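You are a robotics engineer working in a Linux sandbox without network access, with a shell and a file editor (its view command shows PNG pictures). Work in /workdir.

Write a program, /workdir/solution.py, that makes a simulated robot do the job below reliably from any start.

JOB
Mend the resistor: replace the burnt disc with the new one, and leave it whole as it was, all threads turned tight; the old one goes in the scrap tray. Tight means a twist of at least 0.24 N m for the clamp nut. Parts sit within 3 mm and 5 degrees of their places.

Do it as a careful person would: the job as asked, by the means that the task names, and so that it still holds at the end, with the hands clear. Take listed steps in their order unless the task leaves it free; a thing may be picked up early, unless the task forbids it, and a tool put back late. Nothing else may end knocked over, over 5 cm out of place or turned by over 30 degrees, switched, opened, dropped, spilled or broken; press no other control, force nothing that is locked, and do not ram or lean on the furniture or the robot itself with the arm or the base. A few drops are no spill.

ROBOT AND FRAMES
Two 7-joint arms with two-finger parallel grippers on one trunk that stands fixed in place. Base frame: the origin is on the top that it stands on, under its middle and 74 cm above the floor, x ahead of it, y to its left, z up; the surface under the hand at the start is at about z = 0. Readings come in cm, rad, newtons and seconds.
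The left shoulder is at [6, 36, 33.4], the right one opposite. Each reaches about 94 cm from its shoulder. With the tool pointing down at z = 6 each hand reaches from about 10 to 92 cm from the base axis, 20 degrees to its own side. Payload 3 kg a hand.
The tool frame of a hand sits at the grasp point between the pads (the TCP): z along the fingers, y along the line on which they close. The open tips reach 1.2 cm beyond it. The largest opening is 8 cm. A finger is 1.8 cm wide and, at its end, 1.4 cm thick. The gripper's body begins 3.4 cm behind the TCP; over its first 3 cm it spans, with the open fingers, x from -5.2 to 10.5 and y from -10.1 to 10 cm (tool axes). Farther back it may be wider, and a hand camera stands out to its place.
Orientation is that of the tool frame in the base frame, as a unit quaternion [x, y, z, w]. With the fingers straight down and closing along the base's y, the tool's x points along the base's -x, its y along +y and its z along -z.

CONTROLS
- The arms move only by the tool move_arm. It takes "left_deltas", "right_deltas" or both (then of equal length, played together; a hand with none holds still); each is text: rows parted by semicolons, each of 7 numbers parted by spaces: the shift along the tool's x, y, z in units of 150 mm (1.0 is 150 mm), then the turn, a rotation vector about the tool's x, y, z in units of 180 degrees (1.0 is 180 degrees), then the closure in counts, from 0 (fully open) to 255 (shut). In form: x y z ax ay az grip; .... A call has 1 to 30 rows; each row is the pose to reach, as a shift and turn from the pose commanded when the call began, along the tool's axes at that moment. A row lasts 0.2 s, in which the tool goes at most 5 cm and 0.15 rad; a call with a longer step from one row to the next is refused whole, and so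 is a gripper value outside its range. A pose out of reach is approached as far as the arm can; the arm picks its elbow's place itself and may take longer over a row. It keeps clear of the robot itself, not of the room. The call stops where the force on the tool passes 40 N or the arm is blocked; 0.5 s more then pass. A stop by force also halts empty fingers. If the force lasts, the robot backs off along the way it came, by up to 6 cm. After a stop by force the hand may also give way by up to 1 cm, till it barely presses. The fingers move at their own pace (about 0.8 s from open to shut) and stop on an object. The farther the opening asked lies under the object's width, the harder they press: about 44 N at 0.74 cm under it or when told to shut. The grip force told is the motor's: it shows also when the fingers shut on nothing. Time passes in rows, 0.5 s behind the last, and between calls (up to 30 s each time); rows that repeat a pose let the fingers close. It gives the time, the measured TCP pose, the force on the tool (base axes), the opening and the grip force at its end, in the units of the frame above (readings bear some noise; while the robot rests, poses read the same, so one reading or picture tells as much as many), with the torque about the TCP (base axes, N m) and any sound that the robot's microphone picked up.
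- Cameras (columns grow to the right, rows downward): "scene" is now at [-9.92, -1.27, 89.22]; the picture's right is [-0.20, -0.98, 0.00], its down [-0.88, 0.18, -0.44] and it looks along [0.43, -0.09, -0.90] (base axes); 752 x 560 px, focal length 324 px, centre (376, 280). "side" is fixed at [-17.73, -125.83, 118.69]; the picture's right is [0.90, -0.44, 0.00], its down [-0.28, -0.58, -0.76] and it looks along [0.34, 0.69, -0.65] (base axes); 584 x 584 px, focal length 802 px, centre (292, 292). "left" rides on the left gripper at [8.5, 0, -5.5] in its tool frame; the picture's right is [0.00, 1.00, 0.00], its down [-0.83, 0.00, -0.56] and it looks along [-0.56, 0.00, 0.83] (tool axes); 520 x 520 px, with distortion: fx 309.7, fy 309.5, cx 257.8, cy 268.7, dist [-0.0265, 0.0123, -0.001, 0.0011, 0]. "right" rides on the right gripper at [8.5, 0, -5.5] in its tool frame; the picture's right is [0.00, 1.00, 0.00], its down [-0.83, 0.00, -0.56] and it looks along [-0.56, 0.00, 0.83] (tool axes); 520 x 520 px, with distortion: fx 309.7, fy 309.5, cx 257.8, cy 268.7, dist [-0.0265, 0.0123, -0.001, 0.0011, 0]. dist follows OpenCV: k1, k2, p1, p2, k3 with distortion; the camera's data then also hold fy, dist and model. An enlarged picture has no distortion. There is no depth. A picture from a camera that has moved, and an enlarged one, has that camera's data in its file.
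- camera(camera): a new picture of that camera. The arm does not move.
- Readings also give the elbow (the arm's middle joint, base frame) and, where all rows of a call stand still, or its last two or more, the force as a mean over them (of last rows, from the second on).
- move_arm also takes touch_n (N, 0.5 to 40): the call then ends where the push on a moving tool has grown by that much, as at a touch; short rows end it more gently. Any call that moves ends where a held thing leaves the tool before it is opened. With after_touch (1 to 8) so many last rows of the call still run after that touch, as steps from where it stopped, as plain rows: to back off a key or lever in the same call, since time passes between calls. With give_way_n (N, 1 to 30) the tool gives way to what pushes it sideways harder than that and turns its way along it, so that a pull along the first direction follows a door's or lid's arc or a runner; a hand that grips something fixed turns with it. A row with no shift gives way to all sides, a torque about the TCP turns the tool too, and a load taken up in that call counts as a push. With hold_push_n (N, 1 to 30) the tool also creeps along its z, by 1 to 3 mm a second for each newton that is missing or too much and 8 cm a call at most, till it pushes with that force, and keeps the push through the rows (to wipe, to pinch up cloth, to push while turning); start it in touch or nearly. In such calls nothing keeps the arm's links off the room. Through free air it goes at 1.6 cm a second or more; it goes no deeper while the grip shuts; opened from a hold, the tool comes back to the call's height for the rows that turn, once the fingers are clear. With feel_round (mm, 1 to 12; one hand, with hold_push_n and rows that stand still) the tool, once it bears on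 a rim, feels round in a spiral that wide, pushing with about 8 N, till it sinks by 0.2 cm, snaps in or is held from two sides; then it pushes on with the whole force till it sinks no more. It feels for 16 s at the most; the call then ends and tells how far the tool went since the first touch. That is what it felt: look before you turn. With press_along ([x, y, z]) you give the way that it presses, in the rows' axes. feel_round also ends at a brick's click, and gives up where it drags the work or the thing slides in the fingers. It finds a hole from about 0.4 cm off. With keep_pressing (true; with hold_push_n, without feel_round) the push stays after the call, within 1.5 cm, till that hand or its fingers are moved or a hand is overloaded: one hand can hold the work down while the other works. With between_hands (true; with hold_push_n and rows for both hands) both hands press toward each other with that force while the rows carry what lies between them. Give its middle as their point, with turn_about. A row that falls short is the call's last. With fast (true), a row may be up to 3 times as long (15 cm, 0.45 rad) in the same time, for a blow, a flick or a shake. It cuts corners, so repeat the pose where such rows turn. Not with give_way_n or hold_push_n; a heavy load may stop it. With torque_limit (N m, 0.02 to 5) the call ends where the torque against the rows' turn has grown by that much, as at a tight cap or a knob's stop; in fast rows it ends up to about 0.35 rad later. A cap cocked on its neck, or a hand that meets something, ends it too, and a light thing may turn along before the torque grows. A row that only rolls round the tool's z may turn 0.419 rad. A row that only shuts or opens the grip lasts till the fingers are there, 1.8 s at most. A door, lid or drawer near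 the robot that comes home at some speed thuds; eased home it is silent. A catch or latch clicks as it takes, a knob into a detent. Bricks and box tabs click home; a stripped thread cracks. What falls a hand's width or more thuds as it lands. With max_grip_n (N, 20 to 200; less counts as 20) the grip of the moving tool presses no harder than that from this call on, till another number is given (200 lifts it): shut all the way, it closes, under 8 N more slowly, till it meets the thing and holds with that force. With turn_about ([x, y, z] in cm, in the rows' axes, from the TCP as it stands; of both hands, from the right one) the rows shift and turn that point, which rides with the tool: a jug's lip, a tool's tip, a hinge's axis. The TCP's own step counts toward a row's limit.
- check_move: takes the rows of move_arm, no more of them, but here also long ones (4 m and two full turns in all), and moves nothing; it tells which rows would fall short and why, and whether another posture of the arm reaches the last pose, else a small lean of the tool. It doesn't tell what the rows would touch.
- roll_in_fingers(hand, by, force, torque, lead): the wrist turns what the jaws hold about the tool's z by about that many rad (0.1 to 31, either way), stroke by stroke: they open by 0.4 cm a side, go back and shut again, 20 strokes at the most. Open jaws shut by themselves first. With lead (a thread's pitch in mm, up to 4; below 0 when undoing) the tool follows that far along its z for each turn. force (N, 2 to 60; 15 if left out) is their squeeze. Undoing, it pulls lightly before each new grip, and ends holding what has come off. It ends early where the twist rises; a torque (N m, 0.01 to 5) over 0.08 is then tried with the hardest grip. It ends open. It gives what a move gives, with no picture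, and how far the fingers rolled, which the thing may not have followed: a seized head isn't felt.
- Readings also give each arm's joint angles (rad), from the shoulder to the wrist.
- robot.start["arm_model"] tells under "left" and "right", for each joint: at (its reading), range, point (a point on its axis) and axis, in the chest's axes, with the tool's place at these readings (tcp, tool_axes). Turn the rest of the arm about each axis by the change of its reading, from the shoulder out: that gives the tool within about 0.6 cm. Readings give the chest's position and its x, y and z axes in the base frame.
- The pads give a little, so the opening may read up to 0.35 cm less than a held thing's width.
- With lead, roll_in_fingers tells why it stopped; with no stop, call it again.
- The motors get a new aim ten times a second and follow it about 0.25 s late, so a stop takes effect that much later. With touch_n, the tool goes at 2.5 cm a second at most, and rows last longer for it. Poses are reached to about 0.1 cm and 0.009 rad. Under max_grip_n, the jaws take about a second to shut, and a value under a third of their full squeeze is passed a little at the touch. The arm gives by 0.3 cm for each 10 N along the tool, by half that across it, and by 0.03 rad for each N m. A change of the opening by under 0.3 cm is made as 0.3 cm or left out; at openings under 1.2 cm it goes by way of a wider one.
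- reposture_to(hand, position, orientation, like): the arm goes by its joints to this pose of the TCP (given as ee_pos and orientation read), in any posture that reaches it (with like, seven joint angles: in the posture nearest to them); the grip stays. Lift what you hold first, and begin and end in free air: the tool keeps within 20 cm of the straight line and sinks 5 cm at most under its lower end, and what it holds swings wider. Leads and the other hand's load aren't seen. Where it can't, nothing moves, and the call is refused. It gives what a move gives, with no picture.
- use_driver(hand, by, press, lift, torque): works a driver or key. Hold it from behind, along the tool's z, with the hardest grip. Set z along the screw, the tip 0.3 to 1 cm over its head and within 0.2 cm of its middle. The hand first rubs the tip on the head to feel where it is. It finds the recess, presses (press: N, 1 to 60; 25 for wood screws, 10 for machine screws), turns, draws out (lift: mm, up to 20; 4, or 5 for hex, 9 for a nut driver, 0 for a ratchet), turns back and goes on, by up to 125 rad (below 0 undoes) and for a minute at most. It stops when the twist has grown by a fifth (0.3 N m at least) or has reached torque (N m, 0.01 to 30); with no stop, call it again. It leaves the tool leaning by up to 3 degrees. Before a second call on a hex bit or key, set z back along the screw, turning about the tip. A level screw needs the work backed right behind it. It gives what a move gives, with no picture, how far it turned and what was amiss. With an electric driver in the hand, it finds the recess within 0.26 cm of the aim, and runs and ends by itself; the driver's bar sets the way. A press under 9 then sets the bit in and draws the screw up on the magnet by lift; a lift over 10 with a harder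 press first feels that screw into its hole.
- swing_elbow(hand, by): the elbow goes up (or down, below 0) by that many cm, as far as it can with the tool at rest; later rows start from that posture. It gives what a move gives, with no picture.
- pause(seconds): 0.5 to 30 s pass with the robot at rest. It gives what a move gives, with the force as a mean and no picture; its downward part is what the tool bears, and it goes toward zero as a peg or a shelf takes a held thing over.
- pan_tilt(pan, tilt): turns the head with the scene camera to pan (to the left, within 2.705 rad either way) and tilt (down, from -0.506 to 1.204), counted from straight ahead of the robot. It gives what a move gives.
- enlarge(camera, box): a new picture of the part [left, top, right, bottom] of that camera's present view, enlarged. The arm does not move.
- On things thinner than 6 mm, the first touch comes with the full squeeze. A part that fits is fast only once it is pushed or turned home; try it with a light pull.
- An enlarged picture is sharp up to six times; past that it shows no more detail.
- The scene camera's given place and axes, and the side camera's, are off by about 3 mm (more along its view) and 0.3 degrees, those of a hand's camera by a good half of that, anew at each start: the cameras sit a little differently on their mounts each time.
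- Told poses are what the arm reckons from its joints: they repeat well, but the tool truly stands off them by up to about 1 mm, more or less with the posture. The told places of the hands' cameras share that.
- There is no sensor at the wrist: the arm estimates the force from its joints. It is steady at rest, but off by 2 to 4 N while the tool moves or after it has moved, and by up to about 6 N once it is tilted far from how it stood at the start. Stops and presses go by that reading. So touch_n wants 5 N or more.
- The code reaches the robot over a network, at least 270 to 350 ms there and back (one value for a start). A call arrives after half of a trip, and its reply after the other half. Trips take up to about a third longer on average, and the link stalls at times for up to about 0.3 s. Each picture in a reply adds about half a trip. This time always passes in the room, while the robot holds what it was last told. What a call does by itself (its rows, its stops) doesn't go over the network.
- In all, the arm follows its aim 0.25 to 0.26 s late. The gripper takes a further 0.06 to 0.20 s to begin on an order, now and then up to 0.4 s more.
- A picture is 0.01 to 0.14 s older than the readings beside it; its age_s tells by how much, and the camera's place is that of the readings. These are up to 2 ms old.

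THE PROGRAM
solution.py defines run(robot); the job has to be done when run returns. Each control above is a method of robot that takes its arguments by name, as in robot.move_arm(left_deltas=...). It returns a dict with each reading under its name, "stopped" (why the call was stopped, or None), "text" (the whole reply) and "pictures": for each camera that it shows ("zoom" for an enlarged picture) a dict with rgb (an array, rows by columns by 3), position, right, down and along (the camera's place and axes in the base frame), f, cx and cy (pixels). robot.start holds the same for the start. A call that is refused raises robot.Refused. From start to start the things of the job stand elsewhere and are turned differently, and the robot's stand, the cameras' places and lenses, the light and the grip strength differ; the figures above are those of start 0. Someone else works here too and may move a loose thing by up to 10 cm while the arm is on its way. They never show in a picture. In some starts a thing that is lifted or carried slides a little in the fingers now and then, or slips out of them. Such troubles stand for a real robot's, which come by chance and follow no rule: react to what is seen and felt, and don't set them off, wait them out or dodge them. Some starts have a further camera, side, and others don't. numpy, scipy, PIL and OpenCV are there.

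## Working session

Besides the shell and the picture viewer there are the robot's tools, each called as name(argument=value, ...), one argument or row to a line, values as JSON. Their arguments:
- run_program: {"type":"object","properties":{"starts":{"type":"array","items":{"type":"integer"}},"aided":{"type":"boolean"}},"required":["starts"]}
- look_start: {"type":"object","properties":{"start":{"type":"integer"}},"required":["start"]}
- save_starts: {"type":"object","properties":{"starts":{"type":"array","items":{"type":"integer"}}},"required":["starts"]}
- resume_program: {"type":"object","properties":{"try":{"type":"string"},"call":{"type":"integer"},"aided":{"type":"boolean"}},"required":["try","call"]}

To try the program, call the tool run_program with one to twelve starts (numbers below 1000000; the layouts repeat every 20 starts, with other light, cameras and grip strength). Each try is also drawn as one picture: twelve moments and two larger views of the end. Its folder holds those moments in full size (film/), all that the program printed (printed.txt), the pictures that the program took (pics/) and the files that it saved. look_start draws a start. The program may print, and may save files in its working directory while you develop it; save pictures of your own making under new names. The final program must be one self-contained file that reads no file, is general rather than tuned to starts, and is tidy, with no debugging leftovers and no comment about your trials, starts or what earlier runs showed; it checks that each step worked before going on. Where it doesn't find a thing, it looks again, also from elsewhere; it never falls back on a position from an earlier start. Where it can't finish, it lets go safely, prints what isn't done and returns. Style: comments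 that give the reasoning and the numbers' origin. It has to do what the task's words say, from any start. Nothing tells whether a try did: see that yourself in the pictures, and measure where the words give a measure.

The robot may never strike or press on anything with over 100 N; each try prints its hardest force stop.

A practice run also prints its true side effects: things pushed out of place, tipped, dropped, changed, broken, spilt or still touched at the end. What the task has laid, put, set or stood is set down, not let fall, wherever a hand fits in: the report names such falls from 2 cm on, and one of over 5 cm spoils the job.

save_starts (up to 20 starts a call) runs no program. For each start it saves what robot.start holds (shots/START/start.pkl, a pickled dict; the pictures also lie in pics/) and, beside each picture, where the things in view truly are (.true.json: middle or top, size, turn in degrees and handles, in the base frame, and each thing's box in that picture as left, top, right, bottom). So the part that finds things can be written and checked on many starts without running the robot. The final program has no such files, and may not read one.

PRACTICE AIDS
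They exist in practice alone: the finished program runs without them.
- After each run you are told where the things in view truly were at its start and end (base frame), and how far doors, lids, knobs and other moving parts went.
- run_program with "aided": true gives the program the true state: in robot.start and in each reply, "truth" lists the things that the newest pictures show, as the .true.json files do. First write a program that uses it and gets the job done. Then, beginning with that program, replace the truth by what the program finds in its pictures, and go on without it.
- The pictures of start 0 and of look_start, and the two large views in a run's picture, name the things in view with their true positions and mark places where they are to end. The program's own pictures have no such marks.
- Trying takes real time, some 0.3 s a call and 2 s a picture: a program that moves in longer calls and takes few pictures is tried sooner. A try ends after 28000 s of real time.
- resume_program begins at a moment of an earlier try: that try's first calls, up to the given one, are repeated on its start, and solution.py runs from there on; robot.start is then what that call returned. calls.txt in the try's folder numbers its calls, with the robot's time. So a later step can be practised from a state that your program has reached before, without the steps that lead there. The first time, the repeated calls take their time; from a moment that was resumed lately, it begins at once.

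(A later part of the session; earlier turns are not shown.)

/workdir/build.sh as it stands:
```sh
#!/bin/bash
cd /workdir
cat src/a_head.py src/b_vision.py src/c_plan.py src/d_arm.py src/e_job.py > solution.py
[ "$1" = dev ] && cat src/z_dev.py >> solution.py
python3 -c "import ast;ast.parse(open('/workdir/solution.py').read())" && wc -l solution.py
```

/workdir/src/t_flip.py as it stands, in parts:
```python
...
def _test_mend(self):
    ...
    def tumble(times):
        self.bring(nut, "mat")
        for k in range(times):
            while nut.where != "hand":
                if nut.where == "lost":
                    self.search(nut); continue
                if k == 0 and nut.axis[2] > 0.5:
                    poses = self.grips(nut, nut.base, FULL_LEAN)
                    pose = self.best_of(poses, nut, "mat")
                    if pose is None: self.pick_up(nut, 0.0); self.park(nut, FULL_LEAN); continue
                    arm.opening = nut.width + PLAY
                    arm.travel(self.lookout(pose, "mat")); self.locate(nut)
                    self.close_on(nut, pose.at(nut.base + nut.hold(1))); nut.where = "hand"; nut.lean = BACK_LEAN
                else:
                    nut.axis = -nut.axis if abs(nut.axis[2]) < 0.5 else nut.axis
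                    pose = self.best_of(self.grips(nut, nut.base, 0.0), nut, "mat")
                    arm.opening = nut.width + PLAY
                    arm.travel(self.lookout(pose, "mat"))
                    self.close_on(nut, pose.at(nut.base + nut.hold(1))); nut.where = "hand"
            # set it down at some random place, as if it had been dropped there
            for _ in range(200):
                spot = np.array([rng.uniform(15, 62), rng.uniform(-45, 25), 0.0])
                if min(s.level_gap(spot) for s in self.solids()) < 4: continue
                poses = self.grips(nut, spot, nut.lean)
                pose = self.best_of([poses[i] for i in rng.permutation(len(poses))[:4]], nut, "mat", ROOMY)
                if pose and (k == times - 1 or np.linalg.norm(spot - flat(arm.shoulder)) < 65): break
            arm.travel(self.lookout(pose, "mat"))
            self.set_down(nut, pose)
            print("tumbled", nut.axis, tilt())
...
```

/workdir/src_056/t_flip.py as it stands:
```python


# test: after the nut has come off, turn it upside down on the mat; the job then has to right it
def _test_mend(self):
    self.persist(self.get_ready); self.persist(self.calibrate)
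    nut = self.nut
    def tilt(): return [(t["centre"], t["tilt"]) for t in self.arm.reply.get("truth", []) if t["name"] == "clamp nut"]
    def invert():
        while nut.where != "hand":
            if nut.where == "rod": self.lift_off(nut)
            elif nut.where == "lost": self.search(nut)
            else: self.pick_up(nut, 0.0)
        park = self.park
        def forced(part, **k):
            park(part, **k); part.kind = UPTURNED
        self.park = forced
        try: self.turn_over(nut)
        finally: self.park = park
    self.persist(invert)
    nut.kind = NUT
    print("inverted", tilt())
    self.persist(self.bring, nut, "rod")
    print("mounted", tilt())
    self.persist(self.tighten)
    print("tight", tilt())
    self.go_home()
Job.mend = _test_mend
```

View /workdir/runs/058_start13/film.png

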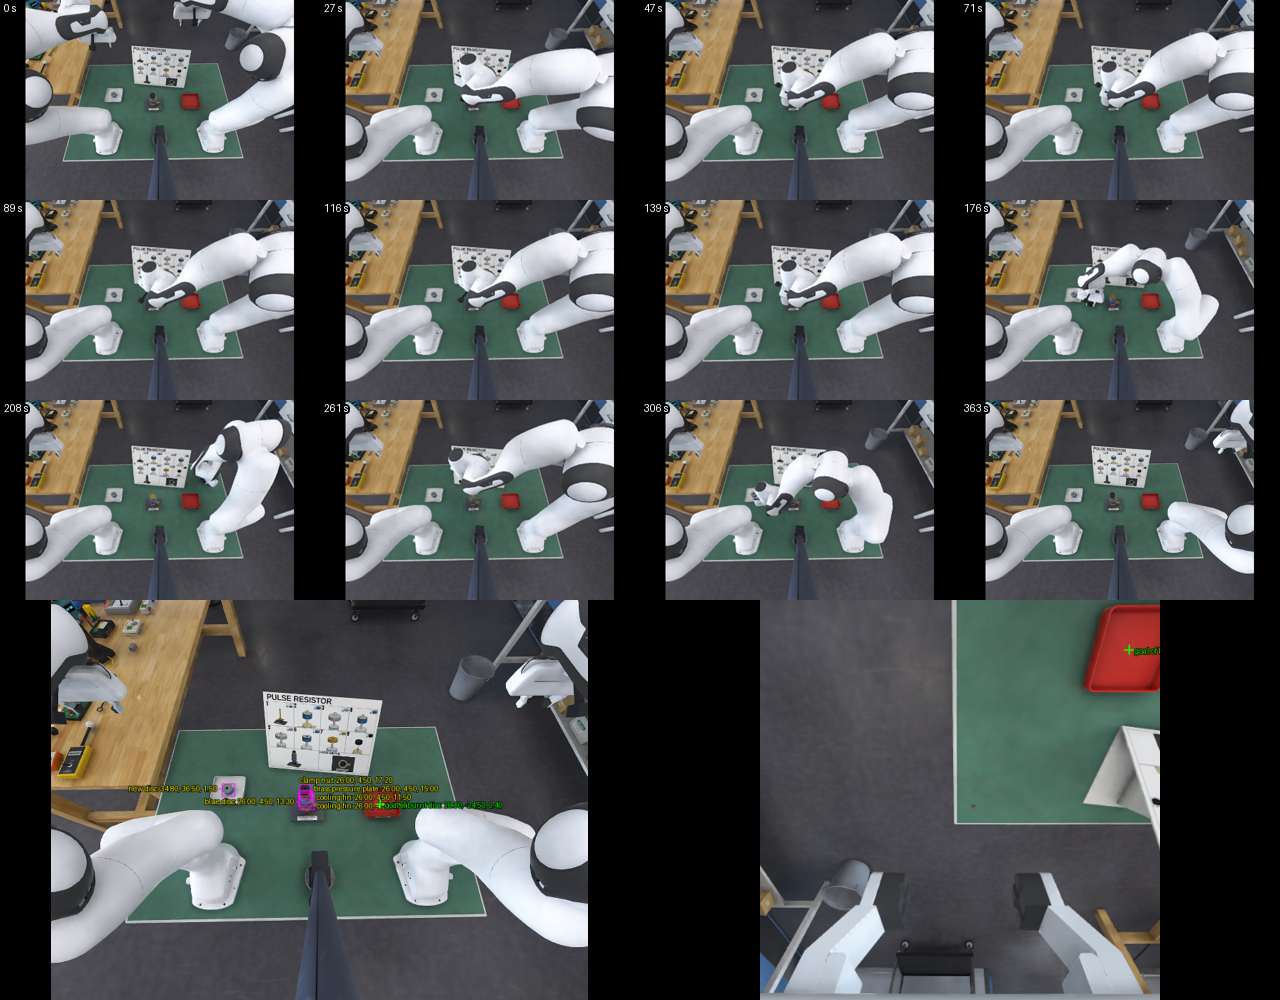

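```bash
cd /workdir && sed -i 's/\[:4\]\], nut, "mat", ROOMY)/[:4]], nut, "mat", ROOMY if _ < 60 else CLEAR)/' src/t_flip.py && ./build.sh dev && cat src/t_flip.py >> solution.py && grep -c "_ < 60" solution.py && cp -r src src_059
```

```text
1511 solution.py
1
```

run_program(
  starts=[1,9,19,3,5,7,8,11,14,17],
  aided=true,
)

```text
start 1: the program ran to its end; ended at 217 s after 128 calls; force stops 0; side effects: none; picture: runs/059_start1/film.png
truly, at the start (base frame, cm): blue disc middle [31.0, -10.5, 6.1], turned -90.0 degrees; cooling fin middle [31.0, -10.5, 7.9], turned -90.0 degrees; new disc middle [20.8, 7.2, 1.5], turned -10.0 degrees; cooling fin middle [31.0, -10.5, 11.5], turned -90.0 degrees; blue disc middle [31.0, -10.5, 13.3], turned -90.0 degrees; brass pressure plate middle [31.0, -10.5, 15.0], turned -90.0 degrees; clamp nut middle [31.0, -10.5, 16.5], turned -90.0 degrees; burnt disc middle [31.0, -10.5, 9.7], turned -90.0 degrees; pulse scrap top [33.0, -39.5, 0.4], turned -90.0 degrees; leaflet middle [54.8, -6.7, 13.3], turned -91.0 degrees; scrap tray middle [33.0, -39.5, 1.5], turned -90.0 degrees
truly, at the end (base frame, cm): blue disc middle [31.1, -10.5, 6.1], turned -90.0 degrees; cooling fin middle [31.1, -10.5, 7.9], turned -90.0 degrees; new disc middle [20.8, 7.2, 1.5], turned -10.0 degrees; cooling fin middle [31.1, -10.5, 11.5], turned -90.0 degrees; blue disc middle [31.1, -10.5, 13.3], turned -90.0 degrees; brass pressure plate middle [31.1, -10.5, 15.0], turned -90.0 degrees; clamp nut middle [55.7, -39.7, 1.6], turned 180.0 degrees; burnt disc middle [31.1, -10.5, 9.7], turned -90.0 degrees; pulse scrap top [33.0, -39.5, 0.4], turned -90.0 degrees; scrap tray middle [33.0, -39.5, 1.5],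 turned -90.0 degrees; leaflet middle [54.8, -6.6, 13.3], turned -91.0 degrees; resistor foot middle [31.1, -10.5, 8.5], turned -90.0 degrees
#128 t=216 tumbled [-0.02 -1.    0.  ] [([55.7, -39.7, 1.6], 90)]
#128 t=216 Traceback (most recent call last):
  File "solution.py", line 1509, in run
    try: _run(_Proxy(robot))
         ~~~~^^^^^^^^^^^^^^^
  File "solution.py", line 1426, in run
    job.mend()
    ~~~~~~~~^^
  File "solution.py", line 1549, in _test_mend
    self.persist(tumble, int(rng.integers(1, 3)))
    ~~~~~~~~~~~~^^^^^^^^^^^^^^^^^^^^^^^^^^^^^^^^^
  File "solution.py", line 844, in persist
    return step(*arguments)
  File "solution.py", line 1537, in tumble
    arm.travel(self.lookout(pose, "mat"))
               ~~~~~~~~~~~~^^^^^^^^^^^^^
  File "solution.py", line 1039, in lookout
    above = pose.above(HOVER) if place == "mat" else pose.at_height(TRAVEL)
            ^^^^^^^^^^
AttributeError: 'NoneType' object has no attribute 'above'

#128 t=216 end

start 9: the program ran to its end; ended at 379 s after 190 calls; force stops 0; side effects: none; picture: runs/059_start9/film.png
truly, at the start (base frame, cm): blue disc middle [26.0, -0.5, 6.1], turned -90.0 degrees; cooling fin middle [26.0, -0.5, 7.9], turned -90.0 degrees; new disc middle [26.5, 19.7, 1.5], turned -20.0 degrees; cooling fin middle [26.0, -0.5, 11.5], turned -90.0 degrees; blue disc middle [26.0, -0.5, 13.3], turned -90.0 degrees; brass pressure plate middle [26.0, -0.5, 15.0], turned -90.0 degrees; clamp nut middle [26.0, -0.5, 16.5], turned -90.0 degrees; burnt disc middle [26.0, -0.5, 9.7], turned -90.0 degrees; pulse scrap top [28.0, -29.5, 0.4], turned -90.0 degrees; leaflet middle [49.9, -11.1, 13.3], turned -89.0 degrees
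truly, at the end (base frame, cm): blue disc middle [26.0, -0.5, 6.1], turned -90.0 degrees; cooling fin middle [26.0, -0.5, 7.9], turned -90.0 degrees; new disc middle [26.5, 19.7, 1.5], turned -20.0 degrees; cooling fin middle [26.0, -0.5, 11.5], turned -90.0 degrees; blue disc middle [26.0, -0.5, 13.3], turned -90.0 degrees; brass pressure plate middle [26.0, -0.5, 15.0], turned -90.0 degrees; clamp nut middle [26.0, -0.5, 17.2], turned -158.0 degrees; burnt disc middle [26.0, -0.5, 9.7], turned -90.0 degrees; pulse scrap top [28.0, -29.5, 0.4], turned -90.0 degrees
#110 t=200 tumbled [-0.69 -0.72  0.  ] [([45.4, -45.1, 1.6], 90)]
#124 t=236 tumbled [-0. -0. -1.] [([42.6, 22.3, 1.0], 180)]
#124 t=236 BEGIN [([42.6, 22.3, 1.0], 180)]
#182 t=360 Setback: the clamp nut does not get to the rod.
#187 t=372 mounted [([26.0, -0.5, 17.2], 0)]
#190 t=379 The resistor is mended, and the burnt disc is in the scrap tray.
#190 t=379 end

start 19: the program ran to its end; ended at 369 s after 187 calls; force stops 0; side effects: none; picture: runs/059_start19/film.png
truly, at the start (base frame, cm): blue disc middle [21.0, 4.5, 6.1], turned -90.0 degrees; cooling fin middle [21.0, 4.5, 7.9], turned -90.0 degrees; new disc middle [23.0, 32.2, 1.5], turned -32.0 degrees; cooling fin middle [21.0, 4.5, 11.5], turned -90.0 degrees; blue disc middle [21.0, 4.5, 13.3], turned -90.0 degrees; brass pressure plate middle [21.0, 4.5, 15.0], turned -90.0 degrees; clamp nut middle [21.0, 4.5, 16.5], turned -90.0 degrees; burnt disc middle [21.0, 4.5, 9.7], turned -90.0 degrees; pulse scrap top [23.0, -24.5, 0.4], turned -90.0 degrees; leaflet middle [51.5, 6.4, 13.3], turned -90.0 degrees; spares dish middle [23.0, 32.2, 0.8], turned -122.0 degrees
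truly, at the end (base frame, cm): blue disc middle [21.0, 4.5, 6.1], turned -90.0 degrees; cooling fin middle [21.0, 4.5, 7.9], turned -90.0 degrees; new disc middle [23.0, 32.2, 1.5], turned -32.0 degrees; cooling fin middle [21.0, 4.5, 11.5], turned -90.0 degrees; blue disc middle [21.0, 4.5, 13.3], turned -90.0 degrees; brass pressure plate middle [21.0, 4.5, 15.0], turned -90.0 degrees; clamp nut middle [21.0, 4.5, 17.2], turned -4.0 degrees; burnt disc middle [21.0, 4.5, 9.7], turned -90.0 degrees; pulse scrap top [23.0, -24.5, 0.4], turned -90.0 degrees
#105 t=206 tumbled [-0.6  0.8  0. ] [([19.6, -12.1, 1.6], 90)]
#123 t=239 tumbled [-0. -0. -1.] [([56.5, -38.9, 1.0], 180)]
#123 t=239 BEGIN [([56.5, -38.9, 1.0], 180)]
#184 t=362 mounted [([21.0, 4.5, 17.2], 0)]
#187 t=369 The resistor is mended, and the burnt disc is in the scrap tray.
#187 t=369 end

start 3: the program ran to its end; ended at 342 s after 166 calls; force stops 0; side effects: none; picture: runs/059_start3/film.png
truly, at the start (base frame, cm): blue disc middle [31.0, -5.5, 6.1], turned -90.0 degrees; cooling fin middle [31.0, -5.5, 7.9], turned -90.0 degrees; new disc middle [22.0, 13.3, 1.5], turned -30.0 degrees; cooling fin middle [31.0, -5.5, 11.5], turned -90.0 degrees; blue disc middle [31.0, -5.5, 13.3], turned -90.0 degrees; brass pressure plate middle [31.0, -5.5, 15.0], turned -90.0 degrees; clamp nut middle [31.0, -5.5, 16.5], turned -90.0 degrees; burnt disc middle [31.0, -5.5, 9.7], turned -90.0 degrees; pulse scrap top [33.0, -34.5, 0.4], turned -90.0 degrees; leaflet middle [56.2, -4.7, 13.3], turned -94.0 degrees; scrap tray middle [33.0, -34.5, 1.5], turned -90.0 degrees; resistor foot middle [31.0, -5.5, 8.5], turned -90.0 degrees
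truly, at the end (base frame, cm): blue disc middle [30.7, -5.9, 6.1], turned 5.0 degrees; cooling fin middle [30.6, -5.9, 7.9], turned 4.0 degrees; new disc middle [22.0, 13.3, 1.5], turned -30.0 degrees; cooling fin middle [30.7, -5.9, 11.5], turned 4.0 degrees; blue disc middle [30.6, -5.9, 13.3], turned 4.0 degrees; brass pressure plate middle [30.6, -6.0, 15.0], turned 4.0 degrees; clamp nut middle [30.6, -5.9, 17.2], turned 153.0 degrees; burnt disc middle [30.6, -5.9, 9.7], turned 4.0 degrees; pulse scrap top [33.0, -34.5, 0.4], turned -90.0 degrees
#75 t=142 Setback: the part slipped out of the fingers.
#121 t=250 tumbled [ 0.06 -1.    0.  ] [([51.3, -40.8, 1.6], 90)]
#121 t=250 BEGIN [([51.3, -40.8, 1.6], 90)]
#163 t=335 mounted [([30.6, -5.9, 17.2], 0)]
#166 t=342 The resistor is mended, and the burnt disc is in the scrap tray.
#166 t=342 end

start 5: the program ran to its end; ended at 358 s after 174 calls; force stops 0; side effects: none; picture: runs/059_start5/film.png
truly, at the start (base frame, cm): blue disc middle [31.0, -0.5, 6.1], turned -90.0 degrees; cooling fin middle [31.0, -0.5, 7.9], turned -90.0 degrees; new disc middle [27.9, 29.7, 1.5], turned 11.0 degrees; cooling fin middle [31.0, -0.5, 11.5], turned -90.0 degrees; blue disc middle [31.0, -0.5, 13.3], turned -90.0 degrees; brass pressure plate middle [31.0, -0.5, 15.0], turned -90.0 degrees; clamp nut middle [31.0, -0.5, 16.5], turned -90.0 degrees; burnt disc middle [31.0, -0.5, 9.7], turned -90.0 degrees; pulse scrap top [33.0, -29.5, 0.4], turned -90.0 degrees; leaflet middle [57.2, -1.4, 13.3], turned -79.0 degrees; scrap tray middle [33.0, -29.5, 1.5], turned -90.0 degrees
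truly, at the end (base frame, cm): blue disc middle [31.0, -0.5, 6.1], turned -90.0 degrees; cooling fin middle [31.0, -0.5, 7.9], turned -90.0 degrees; new disc middle [27.9, 29.7, 1.5], turned 11.0 degrees; cooling fin middle [31.0, -0.5, 11.5], turned -90.0 degrees; blue disc middle [31.0, -0.5, 13.3], turned -90.0 degrees; brass pressure plate middle [31.0, -0.5, 15.0], turned -90.0 degrees; clamp nut middle [31.0, -0.5, 17.2], turned -13.0 degrees; burnt disc middle [31.0, -0.5, 9.7], turned -90.0 degrees; pulse scrap top [33.0, -29.5, 0.4], turned -90.0 degrees
#88 t=172 Setback: the fingers did not get round the clamp nut.
#97 t=195 Setback: the clamp nut is not where it was.
#125 t=261 tumbled [-0.14 -0.99  0.  ] [([56.6, -32.4, 1.6], 90)]
#125 t=261 BEGIN [([56.6, -32.4, 1.6], 90)]
#171 t=346 mounted [([31.0, -0.5, 17.2], 0)]
#174 t=358 The resistor is mended, and the burnt disc is in the scrap tray.
#174 t=358 end

start 7: the program ran to its end; ended at 682 s after 623 calls; force stops 0; side effects: none; picture: runs/059_start7/film.png
truly, at the start (base frame, cm): blue disc middle [26.0, -0.5, 6.1], turned -90.0 degrees; cooling fin middle [26.0, -0.5, 7.9], turned -90.0 degrees; new disc middle [23.2, 16.5, 1.5], turned -25.0 degrees; cooling fin middle [26.0, -0.5, 11.5], turned -90.0 degrees; blue disc middle [26.0, -0.5, 13.3], turned -90.0 degrees; brass pressure plate middle [26.0, -0.5, 15.0], turned -90.0 degrees; clamp nut middle [26.0, -0.5, 16.5], turned -90.0 degrees; burnt disc middle [26.0, -0.5, 9.7], turned -90.0 degrees; pulse scrap top [28.0, -29.5, 0.4], turned -90.0 degrees; leaflet middle [51.6, -3.3, 13.3], turned -105.0 degrees; scrap tray middle [28.0, -29.5, 1.5], turned -90.0 degrees
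truly, at the end (base frame, cm): blue disc middle [26.0, -0.5, 6.1], turned -90.0 degrees; cooling fin middle [26.0, -0.5, 7.9], turned -90.0 degrees; new disc middle [23.2, 16.5, 1.5], turned -25.0 degrees; cooling fin middle [26.0, -0.5, 11.5], turned -90.0 degrees; blue disc middle [26.0, -0.5, 13.3], turned -90.0 degrees; brass pressure plate middle [26.0, -0.5, 15.0], turned -90.0 degrees; clamp nut middle [26.0, -0.5, 17.2], turned -150.0 degrees; burnt disc middle [26.0, -0.5, 9.7], turned -90.0 degrees; pulse scrap top [28.0, -29.5, 0.4], turned -90.0 degrees
#169 t=244 Setback: the arm fell short of a pose.
#202 t=311 tumbled [-0. -0. -1.] [([30.1, -14.5, 1.0], 180)]
#215 t=345 tumbled [-0. -0. -1.] [([34.6, -40.1, 1.0], 180)]
#215 t=345 BEGIN [([34.6, -40.1, 1.0], 180)]
#293 t=360 Setback: the hand cannot get at the clamp nut.
#371 t=413 Setback: the hand cannot get at the clamp nut.
#461 t=461 Setback: the hand cannot get at the clamp nut.
#553 t=514 Setback: the hand cannot get at the clamp nut.
#620 t=675 mounted [([26.0, -0.5, 17.2], 0)]
#623 t=682 The resistor is mended, and the burnt disc is in the scrap tray.
#623 t=682 end

start 8: the program ran to its end; ended at 310 s after 142 calls; force stops 0; side effects: none; picture: runs/059_start8/film.png
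truly, at the start (base frame, cm): blue disc middle [26.0, 4.5, 6.1], turned -90.0 degrees; cooling fin middle [26.0, 4.5, 7.9], turned -90.0 degrees; new disc middle [25.9, 23.1, 1.5], turned 12.0 degrees; cooling fin middle [26.0, 4.5, 11.5], turned -90.0 degrees; blue disc middle [26.0, 4.5, 13.3], turned -90.0 degrees; brass pressure plate middle [26.0, 4.5, 15.0], turned -90.0 degrees; clamp nut middle [26.0, 4.5, 16.5], turned -90.0 degrees; burnt disc middle [26.0, 4.5, 9.7], turned -90.0 degrees; pulse scrap top [28.0, -24.5, 0.4], turned -90.0 degrees; leaflet middle [56.3, 3.8, 13.3], turned -93.0 degrees; spares dish middle [25.9, 23.1, 0.8], turned -78.0 degrees
truly, at the end (base frame, cm): blue disc middle [26.2, 4.5, 6.1], turned -89.0 degrees; cooling fin middle [26.2, 4.5, 7.9], turned -89.0 degrees; new disc middle [25.9, 23.1, 1.5], turned 12.0 degrees; cooling fin middle [26.2, 4.5, 11.5], turned -88.0 degrees; blue disc middle [26.2, 4.5, 13.3], turned -88.0 degrees; brass pressure plate middle [26.2, 4.5, 15.0], turned -88.0 degrees; clamp nut middle [26.2, 4.5, 17.2], turned 31.0 degrees; burnt disc middle [26.2, 4.5, 9.7], turned -88.0 degrees; pulse scrap top [28.0, -24.5, 0.4], turned -90.0 degrees
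#100 t=200 tumbled [0.86 0.5  0.  ] [([29.8, -11.0, 1.6], 90)]
#100 t=200 BEGIN [([29.8, -11.0, 1.6], 90)]
#139 t=303 mounted [([26.2, 4.5, 17.2], 0)]
#142 t=310 The resistor is mended, and the burnt disc is in the scrap tray.
#142 t=310 end

start 11: the program ran to its end; ended at 291 s after 140 calls; force stops 0; side effects: none; picture: runs/059_start11/film.png
truly, at the start (base frame, cm): blue disc middle [31.0, -5.5, 6.1], turned -90.0 degrees; cooling fin middle [31.0, -5.5, 7.9], turned -90.0 degrees; new disc middle [19.9, 21.0, 1.5], turned -28.0 degrees; cooling fin middle [31.0, -5.5, 11.5], turned -90.0 degrees; blue disc middle [31.0, -5.5, 13.3], turned -90.0 degrees; brass pressure plate middle [31.0, -5.5, 15.0], turned -90.0 degrees; clamp nut middle [31.0, -5.5, 16.5], turned -90.0 degrees; burnt disc middle [31.0, -5.5, 9.7], turned -90.0 degrees; pulse scrap top [33.0, -34.5, 0.4], turned -90.0 degrees; leaflet middle [54.9, -16.6, 13.3], turned -100.0 degrees; scrap tray middle [33.0, -34.5, 1.5], turned -90.0 degrees
truly, at the end (base frame, cm): blue disc middle [31.0, -5.5, 6.1], turned -90.0 degrees; cooling fin middle [31.0, -5.5, 7.9], turned -90.0 degrees; new disc middle [19.9, 21.0, 1.5], turned -28.0 degrees; cooling fin middle [31.0, -5.5, 11.5], turned -90.0 degrees; blue disc middle [31.0, -5.5, 13.3], turned -90.0 degrees; brass pressure plate middle [31.1, -5.5, 15.0], turned -90.0 degrees; clamp nut middle [31.0, -5.5, 17.2], turned -90.0 degrees; burnt disc middle [31.0, -5.5, 9.7], turned -90.0 degrees; pulse scrap top [33.0, -34.5, 0.4], turned -90.0 degrees
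#97 t=193 tumbled [-0.83 -0.56  0.  ] [([46.4, 24.6, 1.6], 90)]
#97 t=193 BEGIN [([46.4, 24.6, 1.6], 90)]
#137 t=284 mounted [([31.0, -5.5, 17.2], 0)]
#140 t=291 The resistor is mended, and the burnt disc is in the scrap tray.
#140 t=291 end

start 14: the program ran to its end; ended at 285 s after 143 calls; force stops 0; side effects: none; picture: runs/059_start14/film.png
truly, at the start (base frame, cm): blue disc middle [31.0, -0.5, 6.1], turned -90.0 degrees; cooling fin middle [31.0, -0.5, 7.9], turned -90.0 degrees; new disc middle [22.6, 25.6, 1.5], turned 32.0 degrees; cooling fin middle [31.0, -0.5, 11.5], turned -90.0 degrees; blue disc middle [31.0, -0.5, 13.3], turned -90.0 degrees; brass pressure plate middle [31.0, -0.5, 15.0], turned -90.0 degrees; clamp nut middle [31.0, -0.5, 16.5], turned -90.0 degrees; burnt disc middle [31.0, -0.5, 9.7], turned -90.0 degrees; pulse scrap top [33.0, -29.5, 0.4], turned -90.0 degrees; leaflet middle [54.6, -0.1, 13.3], turned -78.0 degrees
truly, at the end (base frame, cm): blue disc middle [31.0, -0.5, 6.1], turned -90.0 degrees; cooling fin middle [31.0, -0.5, 7.9], turned -90.0 degrees; new disc middle [22.6, 25.6, 1.5], turned 32.0 degrees; cooling fin middle [31.0, -0.5, 11.5], turned -90.0 degrees; blue disc middle [31.0, -0.5, 13.3], turned -90.0 degrees; brass pressure plate middle [31.0, -0.5, 15.0], turned -90.0 degrees; clamp nut middle [31.0, -0.5, 17.2], turned -138.0 degrees; burnt disc middle [31.0, -0.5, 9.7], turned -90.0 degrees; pulse scrap top [33.0, -29.5, 0.4], turned -90.0 degrees
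#97 t=193 tumbled [-0.6 -0.8  0. ] [([56.6, -42.0, 1.6], 90)]
#97 t=193 BEGIN [([56.6, -42.0, 1.6], 90)]
#140 t=279 mounted [([31.0, -0.5, 17.2], 0)]
#143 t=285 The resistor is mended, and the burnt disc is in the scrap tray.
#143 t=285 end

start 17: the program ran to its end; ended at 291 s after 140 calls; force stops 0; side effects: none; picture: runs/059_start17/film.png
truly, at the start (base frame, cm): blue disc middle [31.0, -5.5, 6.1], turned -90.0 degrees; cooling fin middle [31.0, -5.5, 7.9], turned -90.0 degrees; new disc middle [27.3, 23.6, 1.5], turned -3.0 degrees; cooling fin middle [31.0, -5.5, 11.5], turned -90.0 degrees; blue disc middle [31.0, -5.5, 13.3], turned -90.0 degrees; brass pressure plate middle [31.0, -5.5, 15.0], turned -90.0 degrees; clamp nut middle [31.0, -5.5, 16.5], turned -90.0 degrees; burnt disc middle [31.0, -5.5, 9.7], turned -90.0 degrees; pulse scrap top [33.0, -34.5, 0.4], turned -90.0 degrees; leaflet middle [54.1, -11.7, 13.3], turned -90.0 degrees; scrap tray middle [33.0, -34.5, 1.5], turned -90.0 degrees; resistor foot middle [31.0, -5.5, 8.5], turned -90.0 degrees
truly, at the end (base frame, cm): blue disc middle [31.0, -5.5, 6.1], turned -90.0 degrees; cooling fin middle [31.0, -5.5, 7.9], turned -90.0 degrees; new disc middle [27.3, 23.6, 1.5], turned -3.0 degrees; cooling fin middle [31.0, -5.5, 11.5], turned -90.0 degrees; blue disc middle [31.1, -5.5, 13.3], turned -90.0 degrees; brass pressure plate middle [31.1, -5.5, 15.0], turned -90.0 degrees; clamp nut middle [31.0, -5.5, 17.2], turned -35.0 degrees; burnt disc middle [31.0, -5.5, 9.7], turned -90.0 degrees; pulse scrap top [33.0, -34.5, 0.4], turned -90.0 degrees
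#96 t=179 tumbled [1.   0.04 0.  ] [([40.7, 21.9, 1.6], 90)]
#96 t=179 BEGIN [([40.7, 21.9, 1.6], 90)]
#137 t=280 mounted [([31.0, -5.5, 17.2], 0)]
#140 t=290 The resistor is mended, and the burnt disc is in the scrap tray.
#140 t=290 end
```

```bash
cd /workdir && cat tr.sh && grep -n "truth" runs/059_start3/log.txt | sed -E 's/.*truth (blue disc [^;]*);.*(clamp nut [^;]*).*/\1 | \2/' | uniq -c | head -70
```

```text
#!/bin/bash
# usage: tr.sh run fromcall tocall regex-of-things
awk "/#$2 /,/#$3 /" runs/$1*/log.txt | sed -E "s/'right_deltas': //; s/move_arm //; s/ the force on the tool changed.*/ TOUCH/; s/array//g; s/np.float64//g; s/ j\[[^]]*\]/${J:+&}/" | awk -v pat="$4" '/^     truth/{n=split(substr($0,11),a,";"); s=""; for(i=1;i<=n;i++) if (pat!="" && a[i] ~ pat) s=s ";" a[i]; if (s!="" && s!=last) print "        T" s; last=s; next} {print}' | cut -c1-${W:-210}
     18 blue disc [31.0, -5.5, 6.1] -90.0 t0 | clamp nut [31.0, -5.5, 16.5] -90.0 t0
      2 blue disc [31.0, -5.5, 6.1] -90.0 t0 | clamp nut [31.0, -5.5, 16.6] -31.0 t0
      5 blue disc [31.0, -5.5, 6.1] -90.0 t0 | clamp nut [31.0, -5.5, 16.6] -162.0 t0
      2 blue disc [31.0, -5.5, 6.1] -90.0 t0 | clamp nut [31.0, -5.5, 16.6] -163.0 t0
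      7 blue disc [31.0, -5.5, 6.1] -90.0 t0 | clamp nut [31.0, -5.5, 16.7] 125.0 t0
      7 blue disc [31.0, -5.5, 6.1] -90.0 t0 | clamp nut [31.0, -5.5, 16.8] 52.0 t0
      7 blue disc [31.0, -5.5, 6.1] -90.0 t0 | clamp nut [31.0, -5.5, 16.9] -20.0 t0
      5 blue disc [31.0, -5.5, 6.1] -90.0 t0 | clamp nut [31.0, -5.5, 17.0] -92.0 t0
      2 blue disc [31.0, -5.5, 6.1] -90.0 t0 | clamp nut [31.0, -5.5, 17.0] -93.0 t0
      7 blue disc [31.0, -5.5, 6.1] -90.0 t0 | clamp nut [31.0, -5.5, 17.1] -165.0 t0
      6 blue disc [31.0, -5.5, 6.1] -90.0 t0 | clamp nut [31.0, -5.5, 17.2] 123.0 t0
      1 blue disc [31.0, -5.5, 6.1] -90.0 t0 | clamp nut [31.0, -5.5, 17.2] 124.0 t0
      2 blue disc [31.0, -5.5, 6.1] -90.0 t0 | clamp nut [31.0, -5.5, 17.3] 51.0 t1
      1 blue disc [31.0, -5.5, 6.1] -90.0 t0 | clamp nut [31.0, -5.5, 17.9] 51.0 t1
     19 blue disc [31.0, -5.5, 6.1] -90.0 t0 | clamp nut [31.0, -5.5, 17.3] 53.0 t0
      2 blue disc [30.7, -5.9, 6.1] 5.0 t0 | clamp nut [30.6, -5.9, 17.3] 158.0 t0
      1 blue disc [30.7, -5.9, 6.1] 5.0 t0 | clamp nut [30.7, -5.9, 17.9] 158.0 t0
      2 blue disc [30.7, -5.9, 6.1] 5.0 t0 | clamp nut [30.6, -5.9, 18.9] 158.0 t0
      1 blue disc [30.7, -5.9, 6.1] 5.0 t0 | clamp nut [35.3, 4.4, 22.2] 16.0 t1
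      1 blue disc [30.7, -5.9, 6.1] 5.0 t0 | clamp nut [39.2, 11.4, 8.2] -99.0 t0
      1 blue disc [30.7, -5.9, 6.1] 5.0 t0 | clamp nut [39.1, 11.3, 8.2] -100.0 t0
      1 blue disc [30.7, -5.9, 6.1] 5.0 t0 | clamp nut [37.3, 12.3, 4.8] -100.0 t0
      1 blue disc [30.7, -5.9, 6.1] 5.0 t0 | clamp nut [37.3, 12.3, 2.0] -100.0 t0
     12 blue disc [30.7, -5.9, 6.1] 5.0 t0 | clamp nut [37.4, 12.3, 1.0] -99.0 t0
      1 blue disc [30.7, -5.9, 6.1] 5.0 t0 | clamp nut [50.8, -38.7, 22.4] -164.0 t46
      1 blue disc [30.7, -5.9, 6.1] 5.0 t0 | clamp nut [50.7, -38.4, 8.1] -164.0 t46
      1 blue disc [30.7, -5.9, 6.1] 5.0 t0 | clamp nut [50.8, -40.3, 4.9] -171.0 t76
      1 blue disc [30.7, -5.9, 6.1] 5.0 t0 | clamp nut [50.8, -40.3, 2.4] -172.0 t75
      1 blue disc [30.7, -5.9, 6.1] 5.0 t0 | clamp nut [50.8, -40.3, 1.8] -172.0 t75
     12 blue disc [30.7, -5.9, 6.1] 5.0 t0 | clamp nut [51.3, -40.8, 1.6] -177.0 t90
      8 blue disc [30.7, -5.9, 6.1] 5.0 t0 | clamp nut [51.3, -40.8, 1.6] -176.0 t90
      1 blue disc [30.7, -5.9, 6.1] 5.0 t0 | clamp nut [32.9, 14.2, 22.2] -88.0 t50
      2 blue disc [30.7, -5.9, 6.1] 5.0 t0 | clamp nut [30.3, 22.1, 8.3] -75.0 t45
      1 blue disc [30.7, -5.9, 6.1] 5.0 t0 | clamp nut [37.0, 24.5, 4.9] -75.0 t45
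      1 blue disc [30.7, -5.9, 6.1] 5.0 t0 | clamp nut [36.9, 24.5, 2.1] -75.0 t45
      1 blue disc [30.7, -5.9, 6.1] 5.0 t0 | clamp nut [36.9, 24.6, 1.5] -75.0 t45
      8 blue disc [30.7, -5.9, 6.1] 5.0 t0 | clamp nut [36.5, 24.2, 1.0] -74.0 t0
      1 blue disc [30.7, -5.9, 6.1] 5.0 t0 | clamp nut [36.5, 24.1, 1.0] -74.0 t0
      3 blue disc [30.7, -5.9, 6.1] 5.0 t0 | clamp nut [29.8, -7.0, 21.9] -41.0 t0
      1 blue disc [30.7, -5.9, 6.1] 5.0 t0 | clamp nut [30.6, -5.9, 20.4] -41.0 t0
      1 blue disc [30.7, -5.9, 6.1] 5.0 t0 | clamp nut [30.6, -5.9, 18.4] -46.0 t0
      2 blue disc [30.7, -5.9, 6.1] 5.0 t0 | clamp nut [30.6, -5.9, 17.3] -47.0 t0
      6 blue disc [30.7, -5.9, 6.1] 5.0 t0 | clamp nut [30.6, -5.9, 17.2] 153.0 t0
```

```bash
cd /workdir && awk '/^undo/{p=1} p' runs/059_start3/log.txt | grep -v "check_move\|fits\|refine" | sed -E 's/ j\[.*\] /  /; s/\{.right_deltas.: //; s/.*truth (blue disc [^;]*);.*(clamp nut [^;]*).*/        \1 | \2/' | cut -c1-200 | head -150
```

```text
undo()
pose_at_rod(clamp nut, 15.6)
   pose_at_rod -> Pose(point=array([30.95, -5.54, 17.25]), yaw=np.float64(232.68406606111455), lean=0.0)
  #13 32.2 move_arm '11 rows'} p[30.93, -5.59, 22.58] F[-0.8, 0.4, -0.9] Tz 0.08 w4.69   
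        blue disc [31.0, -5.5, 6.1] -90.0 t0 | clamp nut [31.0, -5.5, 16.5] -90.0 t0
measure_rod()
  #14 enlarge {'camera': 'right', 'box': [151, 174, 367, 390]} 
        blue disc [31.0, -5.5, 6.1] -90.0 t0 | clamp nut [31.0, -5.5, 16.5] -90.0 t0
   rod [30.944, -5.543, 0.0]
close_on(clamp nut, Pose(point=array([30.94, -5.54, 17.25]), yaw=np.float64(-55.31593393888546), lean=0.0))
  #15 33.8 move_arm '1 rows'} p[31.05, -5.52, 22.6] F[-0.8, 0.2, -0.9] Tz 0.04 w4.69   
        blue disc [31.0, -5.5, 6.1] -90.0 t0 | clamp nut [31.0, -5.5, 16.5] -90.0 t0
  #16 36.8 move_arm '2 rows', 'touch_n': 6.0} p[30.87, -5.53, 17.18] F[0.5, 0.8, -1.3] Tz 0.08 w4.69   
        blue disc [31.0, -5.5, 6.1] -90.0 t0 | clamp nut [31.0, -5.5, 16.5] -90.0 t0
  #17 38.7 move_arm '1 rows'} p[30.9, -5.49, 17.21] F[4.4, 3.3, -1.9] Tz 0.17 w3.2   
        blue disc [31.0, -5.5, 6.1] -90.0 t0 | clamp nut [31.0, -5.5, 16.5] -90.0 t0
  #18 39.7 move_arm '1 rows'} p[30.93, -5.47, 17.22] F[-4.0, -2.8, 16.7] Tz 0.28 w3.2   
        blue disc [31.0, -5.5, 6.1] -90.0 t0 | clamp nut [31.0, -5.5, 16.5] -90.0 t0
  #19 41.9 move_arm '7 rows'} p[30.93, -5.54, 17.22] F[-5.8, -5.2, 17.3] Tz 0.03 w3.2   
        blue disc [31.0, -5.5, 6.1] -90.0 t0 | clamp nut [31.0, -5.5, 16.6] -31.0 t0
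  #20 42.9 move_arm '1 rows'} p[30.93, -5.54, 17.22] F[-2.7, -1.8, 9.0] Tz 0.07 w3.2   
        blue disc [31.0, -5.5, 6.1] -90.0 t0 | clamp nut [31.0, -5.5, 16.6] -31.0 t0
  #21 45.9 move_arm '11 rows'} p[31.01, -5.5, 17.26] F[-0.4, -1.3, 10.5] Tz 0.06 w3.2   
        blue disc [31.0, -5.5, 6.1] -90.0 t0 | clamp nut [31.0, -5.5, 16.6] -162.0 t0
  #22 46.9 move_arm '1 rows'} p[31.01, -5.49, 17.26] F[-0.8, 0.0, 1.2] Tz 0.08 w3.2   
        blue disc [31.0, -5.5, 6.1] -90.0 t0 | clamp nut [31.0, -5.5, 16.6] -162.0 t0
  #23 50.7 move_arm '14 rows'} p[31.02, -5.52, 17.22] F[-0.2, 0.5, 0.6] Tz 0.03 w4.18   
        blue disc [31.0, -5.5, 6.1] -90.0 t0 | clamp nut [31.0, -5.5, 16.6] -162.0 t0
measure_rod()
  #24 enlarge {'camera': 'right', 'box': [98, 205, 414, 520]} 
        blue disc [31.0, -5.5, 6.1] -90.0 t0 | clamp nut [31.0, -5.5, 16.6] -162.0 t0
   rod [30.948, -5.568, 0.0]
  #25 52.4 move_arm '1 rows'} p[30.91, -5.59, 17.35] F[0.4, 0.0, 0.6] Tz 0.04 w4.18   
        blue disc [31.0, -5.5, 6.1] -90.0 t0 | clamp nut [31.0, -5.5, 16.6] -162.0 t0
  #26 53.6 move_arm '1 rows'} p[30.97, -5.55, 17.35] F[2.9, 1.3, 0.5] Tz 0.03 w3.2   
        blue disc [31.0, -5.5, 6.1] -90.0 t0 | clamp nut [31.0, -5.5, 16.6] -163.0 t0
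  #27 54.6 move_arm '1 rows'} p[30.97, -5.55, 17.35] F[-0.5, 0.7, 6.3] Tz -0.01 w3.2   
        blue disc [31.0, -5.5, 6.1] -90.0 t0 | clamp nut [31.0, -5.5, 16.6] -163.0 t0
  #28 58.2 move_arm '14 rows'} p[30.94, -5.56, 17.42] F[-2.6, -0.2, 6.1] Tz 0.01 w3.2   
        blue disc [31.0, -5.5, 6.1] -90.0 t0 | clamp nut [31.0, -5.5, 16.7] 125.0 t0
  #29 59.2 move_arm '1 rows'} p[30.95, -5.55, 17.43] F[-0.9, 2.7, -0.8] Tz 0.02 w3.2   
        blue disc [31.0, -5.5, 6.1] -90.0 t0 | clamp nut [31.0, -5.5, 16.7] 125.0 t0
  #30 63.1 move_arm '14 rows'} p[30.97, -5.57, 17.43] F[0.3, -0.4, -0.3] Tz 0.05 w4.18   
        blue disc [31.0, -5.5, 6.1] -90.0 t0 | clamp nut [31.0, -5.5, 16.7] 125.0 t0
measure_rod()
  #31 enlarge {'camera': 'right', 'box': [102, 208, 414, 520]} 
        blue disc [31.0, -5.5, 6.1] -90.0 t0 | clamp nut [31.0, -5.5, 16.7] 125.0 t0
   rod [30.951, -5.545, 0.0]
  #32 64.7 move_arm '1 rows'} p[30.97, -5.56, 17.43] F[0.2, -0.3, -0.3] Tz 0.03 w4.18   
        blue disc [31.0, -5.5, 6.1] -90.0 t0 | clamp nut [31.0, -5.5, 16.7] 125.0 t0
  #33 66.4 move_arm '1 rows'} p[30.98, -5.57, 17.52] F[2.5, -1.8, 1.4] Tz 0.14 w3.2   
        blue disc [31.0, -5.5, 6.1] -90.0 t0 | clamp nut [31.0, -5.5, 16.7] 125.0 t0
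  #34 67.4 move_arm '1 rows'} p[30.98, -5.56, 17.52] F[-2.7, -5.0, 11.2] Tz 0.06 w3.2   
        blue disc [31.0, -5.5, 6.1] -90.0 t0 | clamp nut [31.0, -5.5, 16.7] 125.0 t0
  #35 71.0 move_arm '14 rows'} p[30.95, -5.57, 17.6] F[-3.6, -4.9, 12.0] Tz -0.04 w3.2   
        blue disc [31.0, -5.5, 6.1] -90.0 t0 | clamp nut [31.0, -5.5, 16.8] 52.0 t0
  #36 72.0 move_arm '1 rows'} p[30.95, -5.57, 17.6] F[-0.9, -0.8, 0.9] Tz -0.06 w3.2   
        blue disc [31.0, -5.5, 6.1] -90.0 t0 | clamp nut [31.0, -5.5, 16.8] 52.0 t0
  #37 75.8 move_arm '14 rows'} p[30.92, -5.58, 17.63] F[0.1, 0.2, 0.5] Tz -0.09 w4.18   
        blue disc [31.0, -5.5, 6.1] -90.0 t0 | clamp nut [31.0, -5.5, 16.8] 52.0 t0
measure_rod()
  #38 enlarge {'camera': 'right', 'box': [105, 211, 415, 520]} 
        blue disc [31.0, -5.5, 6.1] -90.0 t0 | clamp nut [31.0, -5.5, 16.8] 52.0 t0
   rod [30.972, -5.54, 0.0]
  #39 77.5 move_arm '1 rows'} p[30.92, -5.57, 17.64] F[0.0, 0.5, 0.4] Tz -0.07 w4.18   
        blue disc [31.0, -5.5, 6.1] -90.0 t0 | clamp nut [31.0, -5.5, 16.8] 52.0 t0
  #40 79.4 move_arm '1 rows'} p[31.03, -5.59, 17.65] F[-0.2, 0.8, 0.2] Tz -0.12 w3.2   
        blue disc [31.0, -5.5, 6.1] -90.0 t0 | clamp nut [31.0, -5.5, 16.8] 52.0 t0
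  #41 80.5 move_arm '1 rows'} p[31.03, -5.59, 17.64] F[-3.0, -2.0, 9.5] Tz -0.12 w3.2   
        blue disc [31.0, -5.5, 6.1] -90.0 t0 | clamp nut [31.0, -5.5, 16.8] 52.0 t0
  #42 84.1 move_arm '14 rows'} p[30.91, -5.61, 17.72] F[-5.8, -7.5, 12.4] Tz -0.08 w3.2   
        blue disc [31.0, -5.5, 6.1] -90.0 t0 | clamp nut [31.0, -5.5, 16.9] -20.0 t0
  #43 85.1 move_arm '1 rows'} p[30.91, -5.61, 17.72] F[-1.9, -1.9, 4.0] Tz -0.08 w3.2   
        blue disc [31.0, -5.5, 6.1] -90.0 t0 | clamp nut [31.0, -5.5, 16.9] -20.0 t0
  #44 88.9 move_arm '14 rows'} p[30.98, -5.63, 17.64] F[0.1, -0.7, -0.5] Tz 0.07 w4.18   
        blue disc [31.0, -5.5, 6.1] -90.0 t0 | clamp nut [31.0, -5.5, 16.9] -20.0 t0
measure_rod()
  #45 enlarge {'camera': 'right', 'box': [103, 207, 416, 520]} 
        blue disc [31.0, -5.5, 6.1] -90.0 t0 | clamp nut [31.0, -5.5, 16.9] -20.0 t0
   rod [30.957, -5.55, 0.0]
  #46 90.5 move_arm '1 rows'} p[30.97, -5.49, 17.65] F[0.3, -1.0, -0.3] Tz 0.09 w4.18   
        blue disc [31.0, -5.5, 6.1] -90.0 t0 | clamp nut [31.0, -5.5, 16.9] -20.0 t0
  #47 92.2 move_arm '1 rows'} p[30.95, -5.51, 17.64] F[-0.1, -1.0, -0.1] Tz 0.06 w3.2   
        blue disc [31.0, -5.5, 6.1] -90.0 t0 | clamp nut [31.0, -5.5, 16.9] -20.0 t0
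  #48 93.3 move_arm '1 rows'} p[30.96, -5.51, 17.64] F[-2.9, -4.0, 9.3] Tz 0.06 w3.2   
        blue disc [31.0, -5.5, 6.1] -90.0 t0 | clamp nut [31.0, -5.5, 16.9] -20.0 t0
  #49 96.9 move_arm '14 rows'} p[30.98, -5.5, 17.7] F[-3.5, -4.3, 9.5] Tz -0.06 w3.2   
        blue disc [31.0, -5.5, 6.1] -90.0 t0 | clamp nut [31.0, -5.5, 17.0] -92.0 t0
  #50 97.9 move_arm '1 rows'} p[30.98, -5.5, 17.71] F[-0.7, -2.1, 1.6] Tz -0.06 w3.2   
        blue disc [31.0, -5.5, 6.1] -90.0 t0 | clamp nut [31.0, -5.5, 17.0] -92.0 t0
  #51 101.7 move_arm '14 rows'} p[31.04, -5.5, 17.67] F[-1.5, 0.5, -0.3] Tz 0.09 w4.18   
        blue disc [31.0, -5.5, 6.1] -90.0 t0 | clamp nut [31.0, -5.5, 17.0] -92.0 t0
measure_rod()
  #52 enlarge {'camera': 'right', 'box': [99, 206, 412, 520]} 
        blue disc [31.0, -5.5, 6.1] -90.0 t0 | clamp nut [31.0, -5.5, 17.0] -92.0 t0
   rod [30.96, -5.532, 0.0]
  #53 103.4 move_arm '1 rows'} p[31.02, -5.61, 17.65] F[-1.0, 0.4, 0.1] Tz 0.1 w4.18   
        blue disc [31.0, -5.5, 6.1] -90.0 t0 | clamp nut [31.0, -5.5, 17.0] -92.0 t0
  #54 105.1 move_arm '1 rows'} p[31.03, -5.61, 17.65] F[-1.0, -0.1, 0.6] Tz 0.1 w3.2   
        blue disc [31.0, -5.5, 6.1] -90.0 t0 | clamp nut [31.0, -5.5, 17.0] -93.0 t0
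  #55 106.1 move_arm '1 rows'} p[31.03, -5.61, 17.65] F[-3.0, -2.1, 7.0] Tz 0.07 w3.2   
        blue disc [31.0, -5.5, 6.1] -90.0 t0 | clamp nut [31.0, -5.5, 17.0] -93.0 t0
  #56 109.7 move_arm '14 rows'} p[30.93, -5.59, 17.71] F[-4.2, -1.3, 9.2] Tz -0.04 w3.2   
        blue disc [31.0, -5.5, 6.1] -90.0 t0 | clamp nut [31.0, -5.5, 17.1] -165.0 t0
  #57 110.7 move_arm '1 rows'} p[30.92, -5.59, 17.71] F[0.2, 0.8, 1.0] Tz -0.05 w3.2   
        blue disc [31.0, -5.5, 6.1] -90.0 t0 | clamp nut [31.0, -5.5, 17.1] -165.0 t0
  #58 114.5 move_arm '14 rows'} p[30.93, -5.58, 17.72] F[0.2, -2.4, -0.6] Tz 0.06 w4.18   
        blue disc [31.0, -5.5, 6.1] -90.0 t0 | clamp nut [31.0, -5.5, 17.1] -165.0 t0
measure_rod()
  #59 enlarge {'camera': 'right', 'box': [102, 205, 418, 520]} 
        blue disc [31.0, -5.5, 6.1] -90.0 t0 | clamp nut [31.0, -5.5, 17.1] -165.0 t0
   rod [30.971, -5.533, 0.0]
  #60 116.2 move_arm '1 rows'} p[30.93, -5.47, 17.86] F[-0.3, -2.3, -0.6] Tz 0.07 w4.18   
        blue disc [31.0, -5.5, 6.1] -90.0 t0 | clamp nut [31.0, -5.5, 17.1] -165.0 t0
  #61 117.6 move_arm '1 rows'} p[30.94, -5.47, 17.85] F[0.1, -1.9, -0.4] Tz 0.09 w3.2   
        blue disc [31.0, -5.5, 6.1] -90.0 t0 | clamp nut [31.0, -5.5, 17.1] -165.0 t0
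  #62 118.6 move_arm '1 rows'} p[30.94, -5.47, 17.85] F[-3.5, -5.5, 9.6] Tz 0.07 w3.2   
        blue disc [31.0, -5.5, 6.1] -90.0 t0 | clamp nut [31.0, -5.5, 17.1] -165.0 t0
  #63 122.2 move_arm '14 rows'} p[31.0, -5.48, 17.93] F[-2.8, -2.2, 7.6] Tz -0.01 w3.2   
        blue disc [31.0, -5.5, 6.1] -90.0 t0 | clamp nut [31.0, -5.5, 17.2] 123.0 t0
  #64 123.2 move_arm '1 rows'} p[31.0, -5.48, 17.93] F[-0.4, -0.1, 0.1] Tz 0.02 w3.2   
        blue disc [31.0, -5.5, 6.1] -90.0 t0 | clamp nut [31.0, -5.5, 17.2] 123.0 t0
  #65 127.0 move_arm '14 rows'} p[31.01, -5.53, 17.97] F[-1.5, 1.2, -0.6] Tz 0.06 w4.18   
        blue disc [31.0, -5.5, 6.1] -90.0 t0 | clamp nut [31.0, -5.5, 17.2] 123.0 t0
measure_rod()
  #66 enlarge {'camera': 'right', 'box': [102, 209, 413, 520]} 
        blue disc [31.0, -5.5, 6.1] -90.0 t0 | clamp nut [31.0, -5.5, 17.2] 123.0 t0
   rod [30.948, -5.543, 0.0]
  #67 128.7 move_arm '1 rows'} p[30.96, -5.53, 17.94] F[-0.6, 1.2, -0.4] Tz 0.08 w4.18   
        blue disc [31.0, -5.5, 6.1] -90.0 t0 | clamp nut [31.0, -5.5, 17.2] 123.0 t0
  #68 130.4 move_arm '1 rows'} p[30.98, -5.52, 17.95] F[0.1, 1.7, -0.3] Tz 0.05 w3.2   
        blue disc [31.0, -5.5, 6.1] -90.0 t0 | clamp nut [31.0, -5.5, 17.2] 123.0 t0
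  #69 131.4 move_arm '1 rows'} p[30.98, -5.52, 17.94] F[-1.2, 3.0, 5.1] Tz 0.06 w3.2   
        blue disc [31.0, -5.5, 6.1] -90.0 t0 | clamp nut [31.0, -5.5, 17.2] 124.0 t0
  #70 135.1 move_arm '14 rows'} p[31.0, -5.52, 17.98] F[-1.9, -0.6, 7.4] Tz -0.07 w3.2   
        blue disc [31.0, -5.5, 6.1] -90.0 t0 | clamp nut [31.0, -5.5, 17.3] 51.0 t1
  #71 136.1 move_arm '1 rows'} p[30.98, -5.59, 17.97] F[-0.1, 0.9, -0.2] Tz -0.07 w3.2   
        blue disc [31.0, -5.5, 6.1] -90.0 t0 | clamp nut [31.0, -5.5, 17.3] 51.0 t1
holds_fast()
  #72 138.3 move_arm '7 rows', 'touch_n': 7.0} p[30.98, -5.59, 18.59] F[-0.4, 1.7, -1.7] Tz 0.0 w3.2   
        blue disc [31.0, -5.5, 6.1] -90.0 t0 | clamp nut [31.0, -5.5, 17.9] 51.0 t1
   holds_fast -> False
  #73 139.4 move_arm '1 rows', 'touch_n': 8.0} p[30.9, -5.59, 19.27] F[-0.6, 1.2, -2.2] Tz -0.09 w3.16   
        blue disc [31.0, -5.5, 6.1] -90.0 t0 | clamp nut [31.0, -5.5, 17.3] 53.0 t0
park(clamp nut)
free_spot(clamp nut, 0.0)
        blue disc [31.0, -5.5, 6.1] -90.0 t0 | clamp nut [31.0, -5.5, 17.3] 53.0 t0
   free_spot -> Pose(point=array([30.95, 24.46,  1.65]), yaw=np.float64(229.67773807987902), lean=0.0)
  #75 141.8 move_arm '13 rows'} p[30.84, -2.91, 22.52] F[-0.3, -1.8, 1.1] Tz -0.02 w0.0  stopped in row 2 (right hand): the held thing left the tool; the commanded pose is now the measured one 
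        blue disc [31.0, -5.5, 6.1] -90.0 t0 | clamp nut [31.0, -5.5, 17.3] 53.0 t0
```

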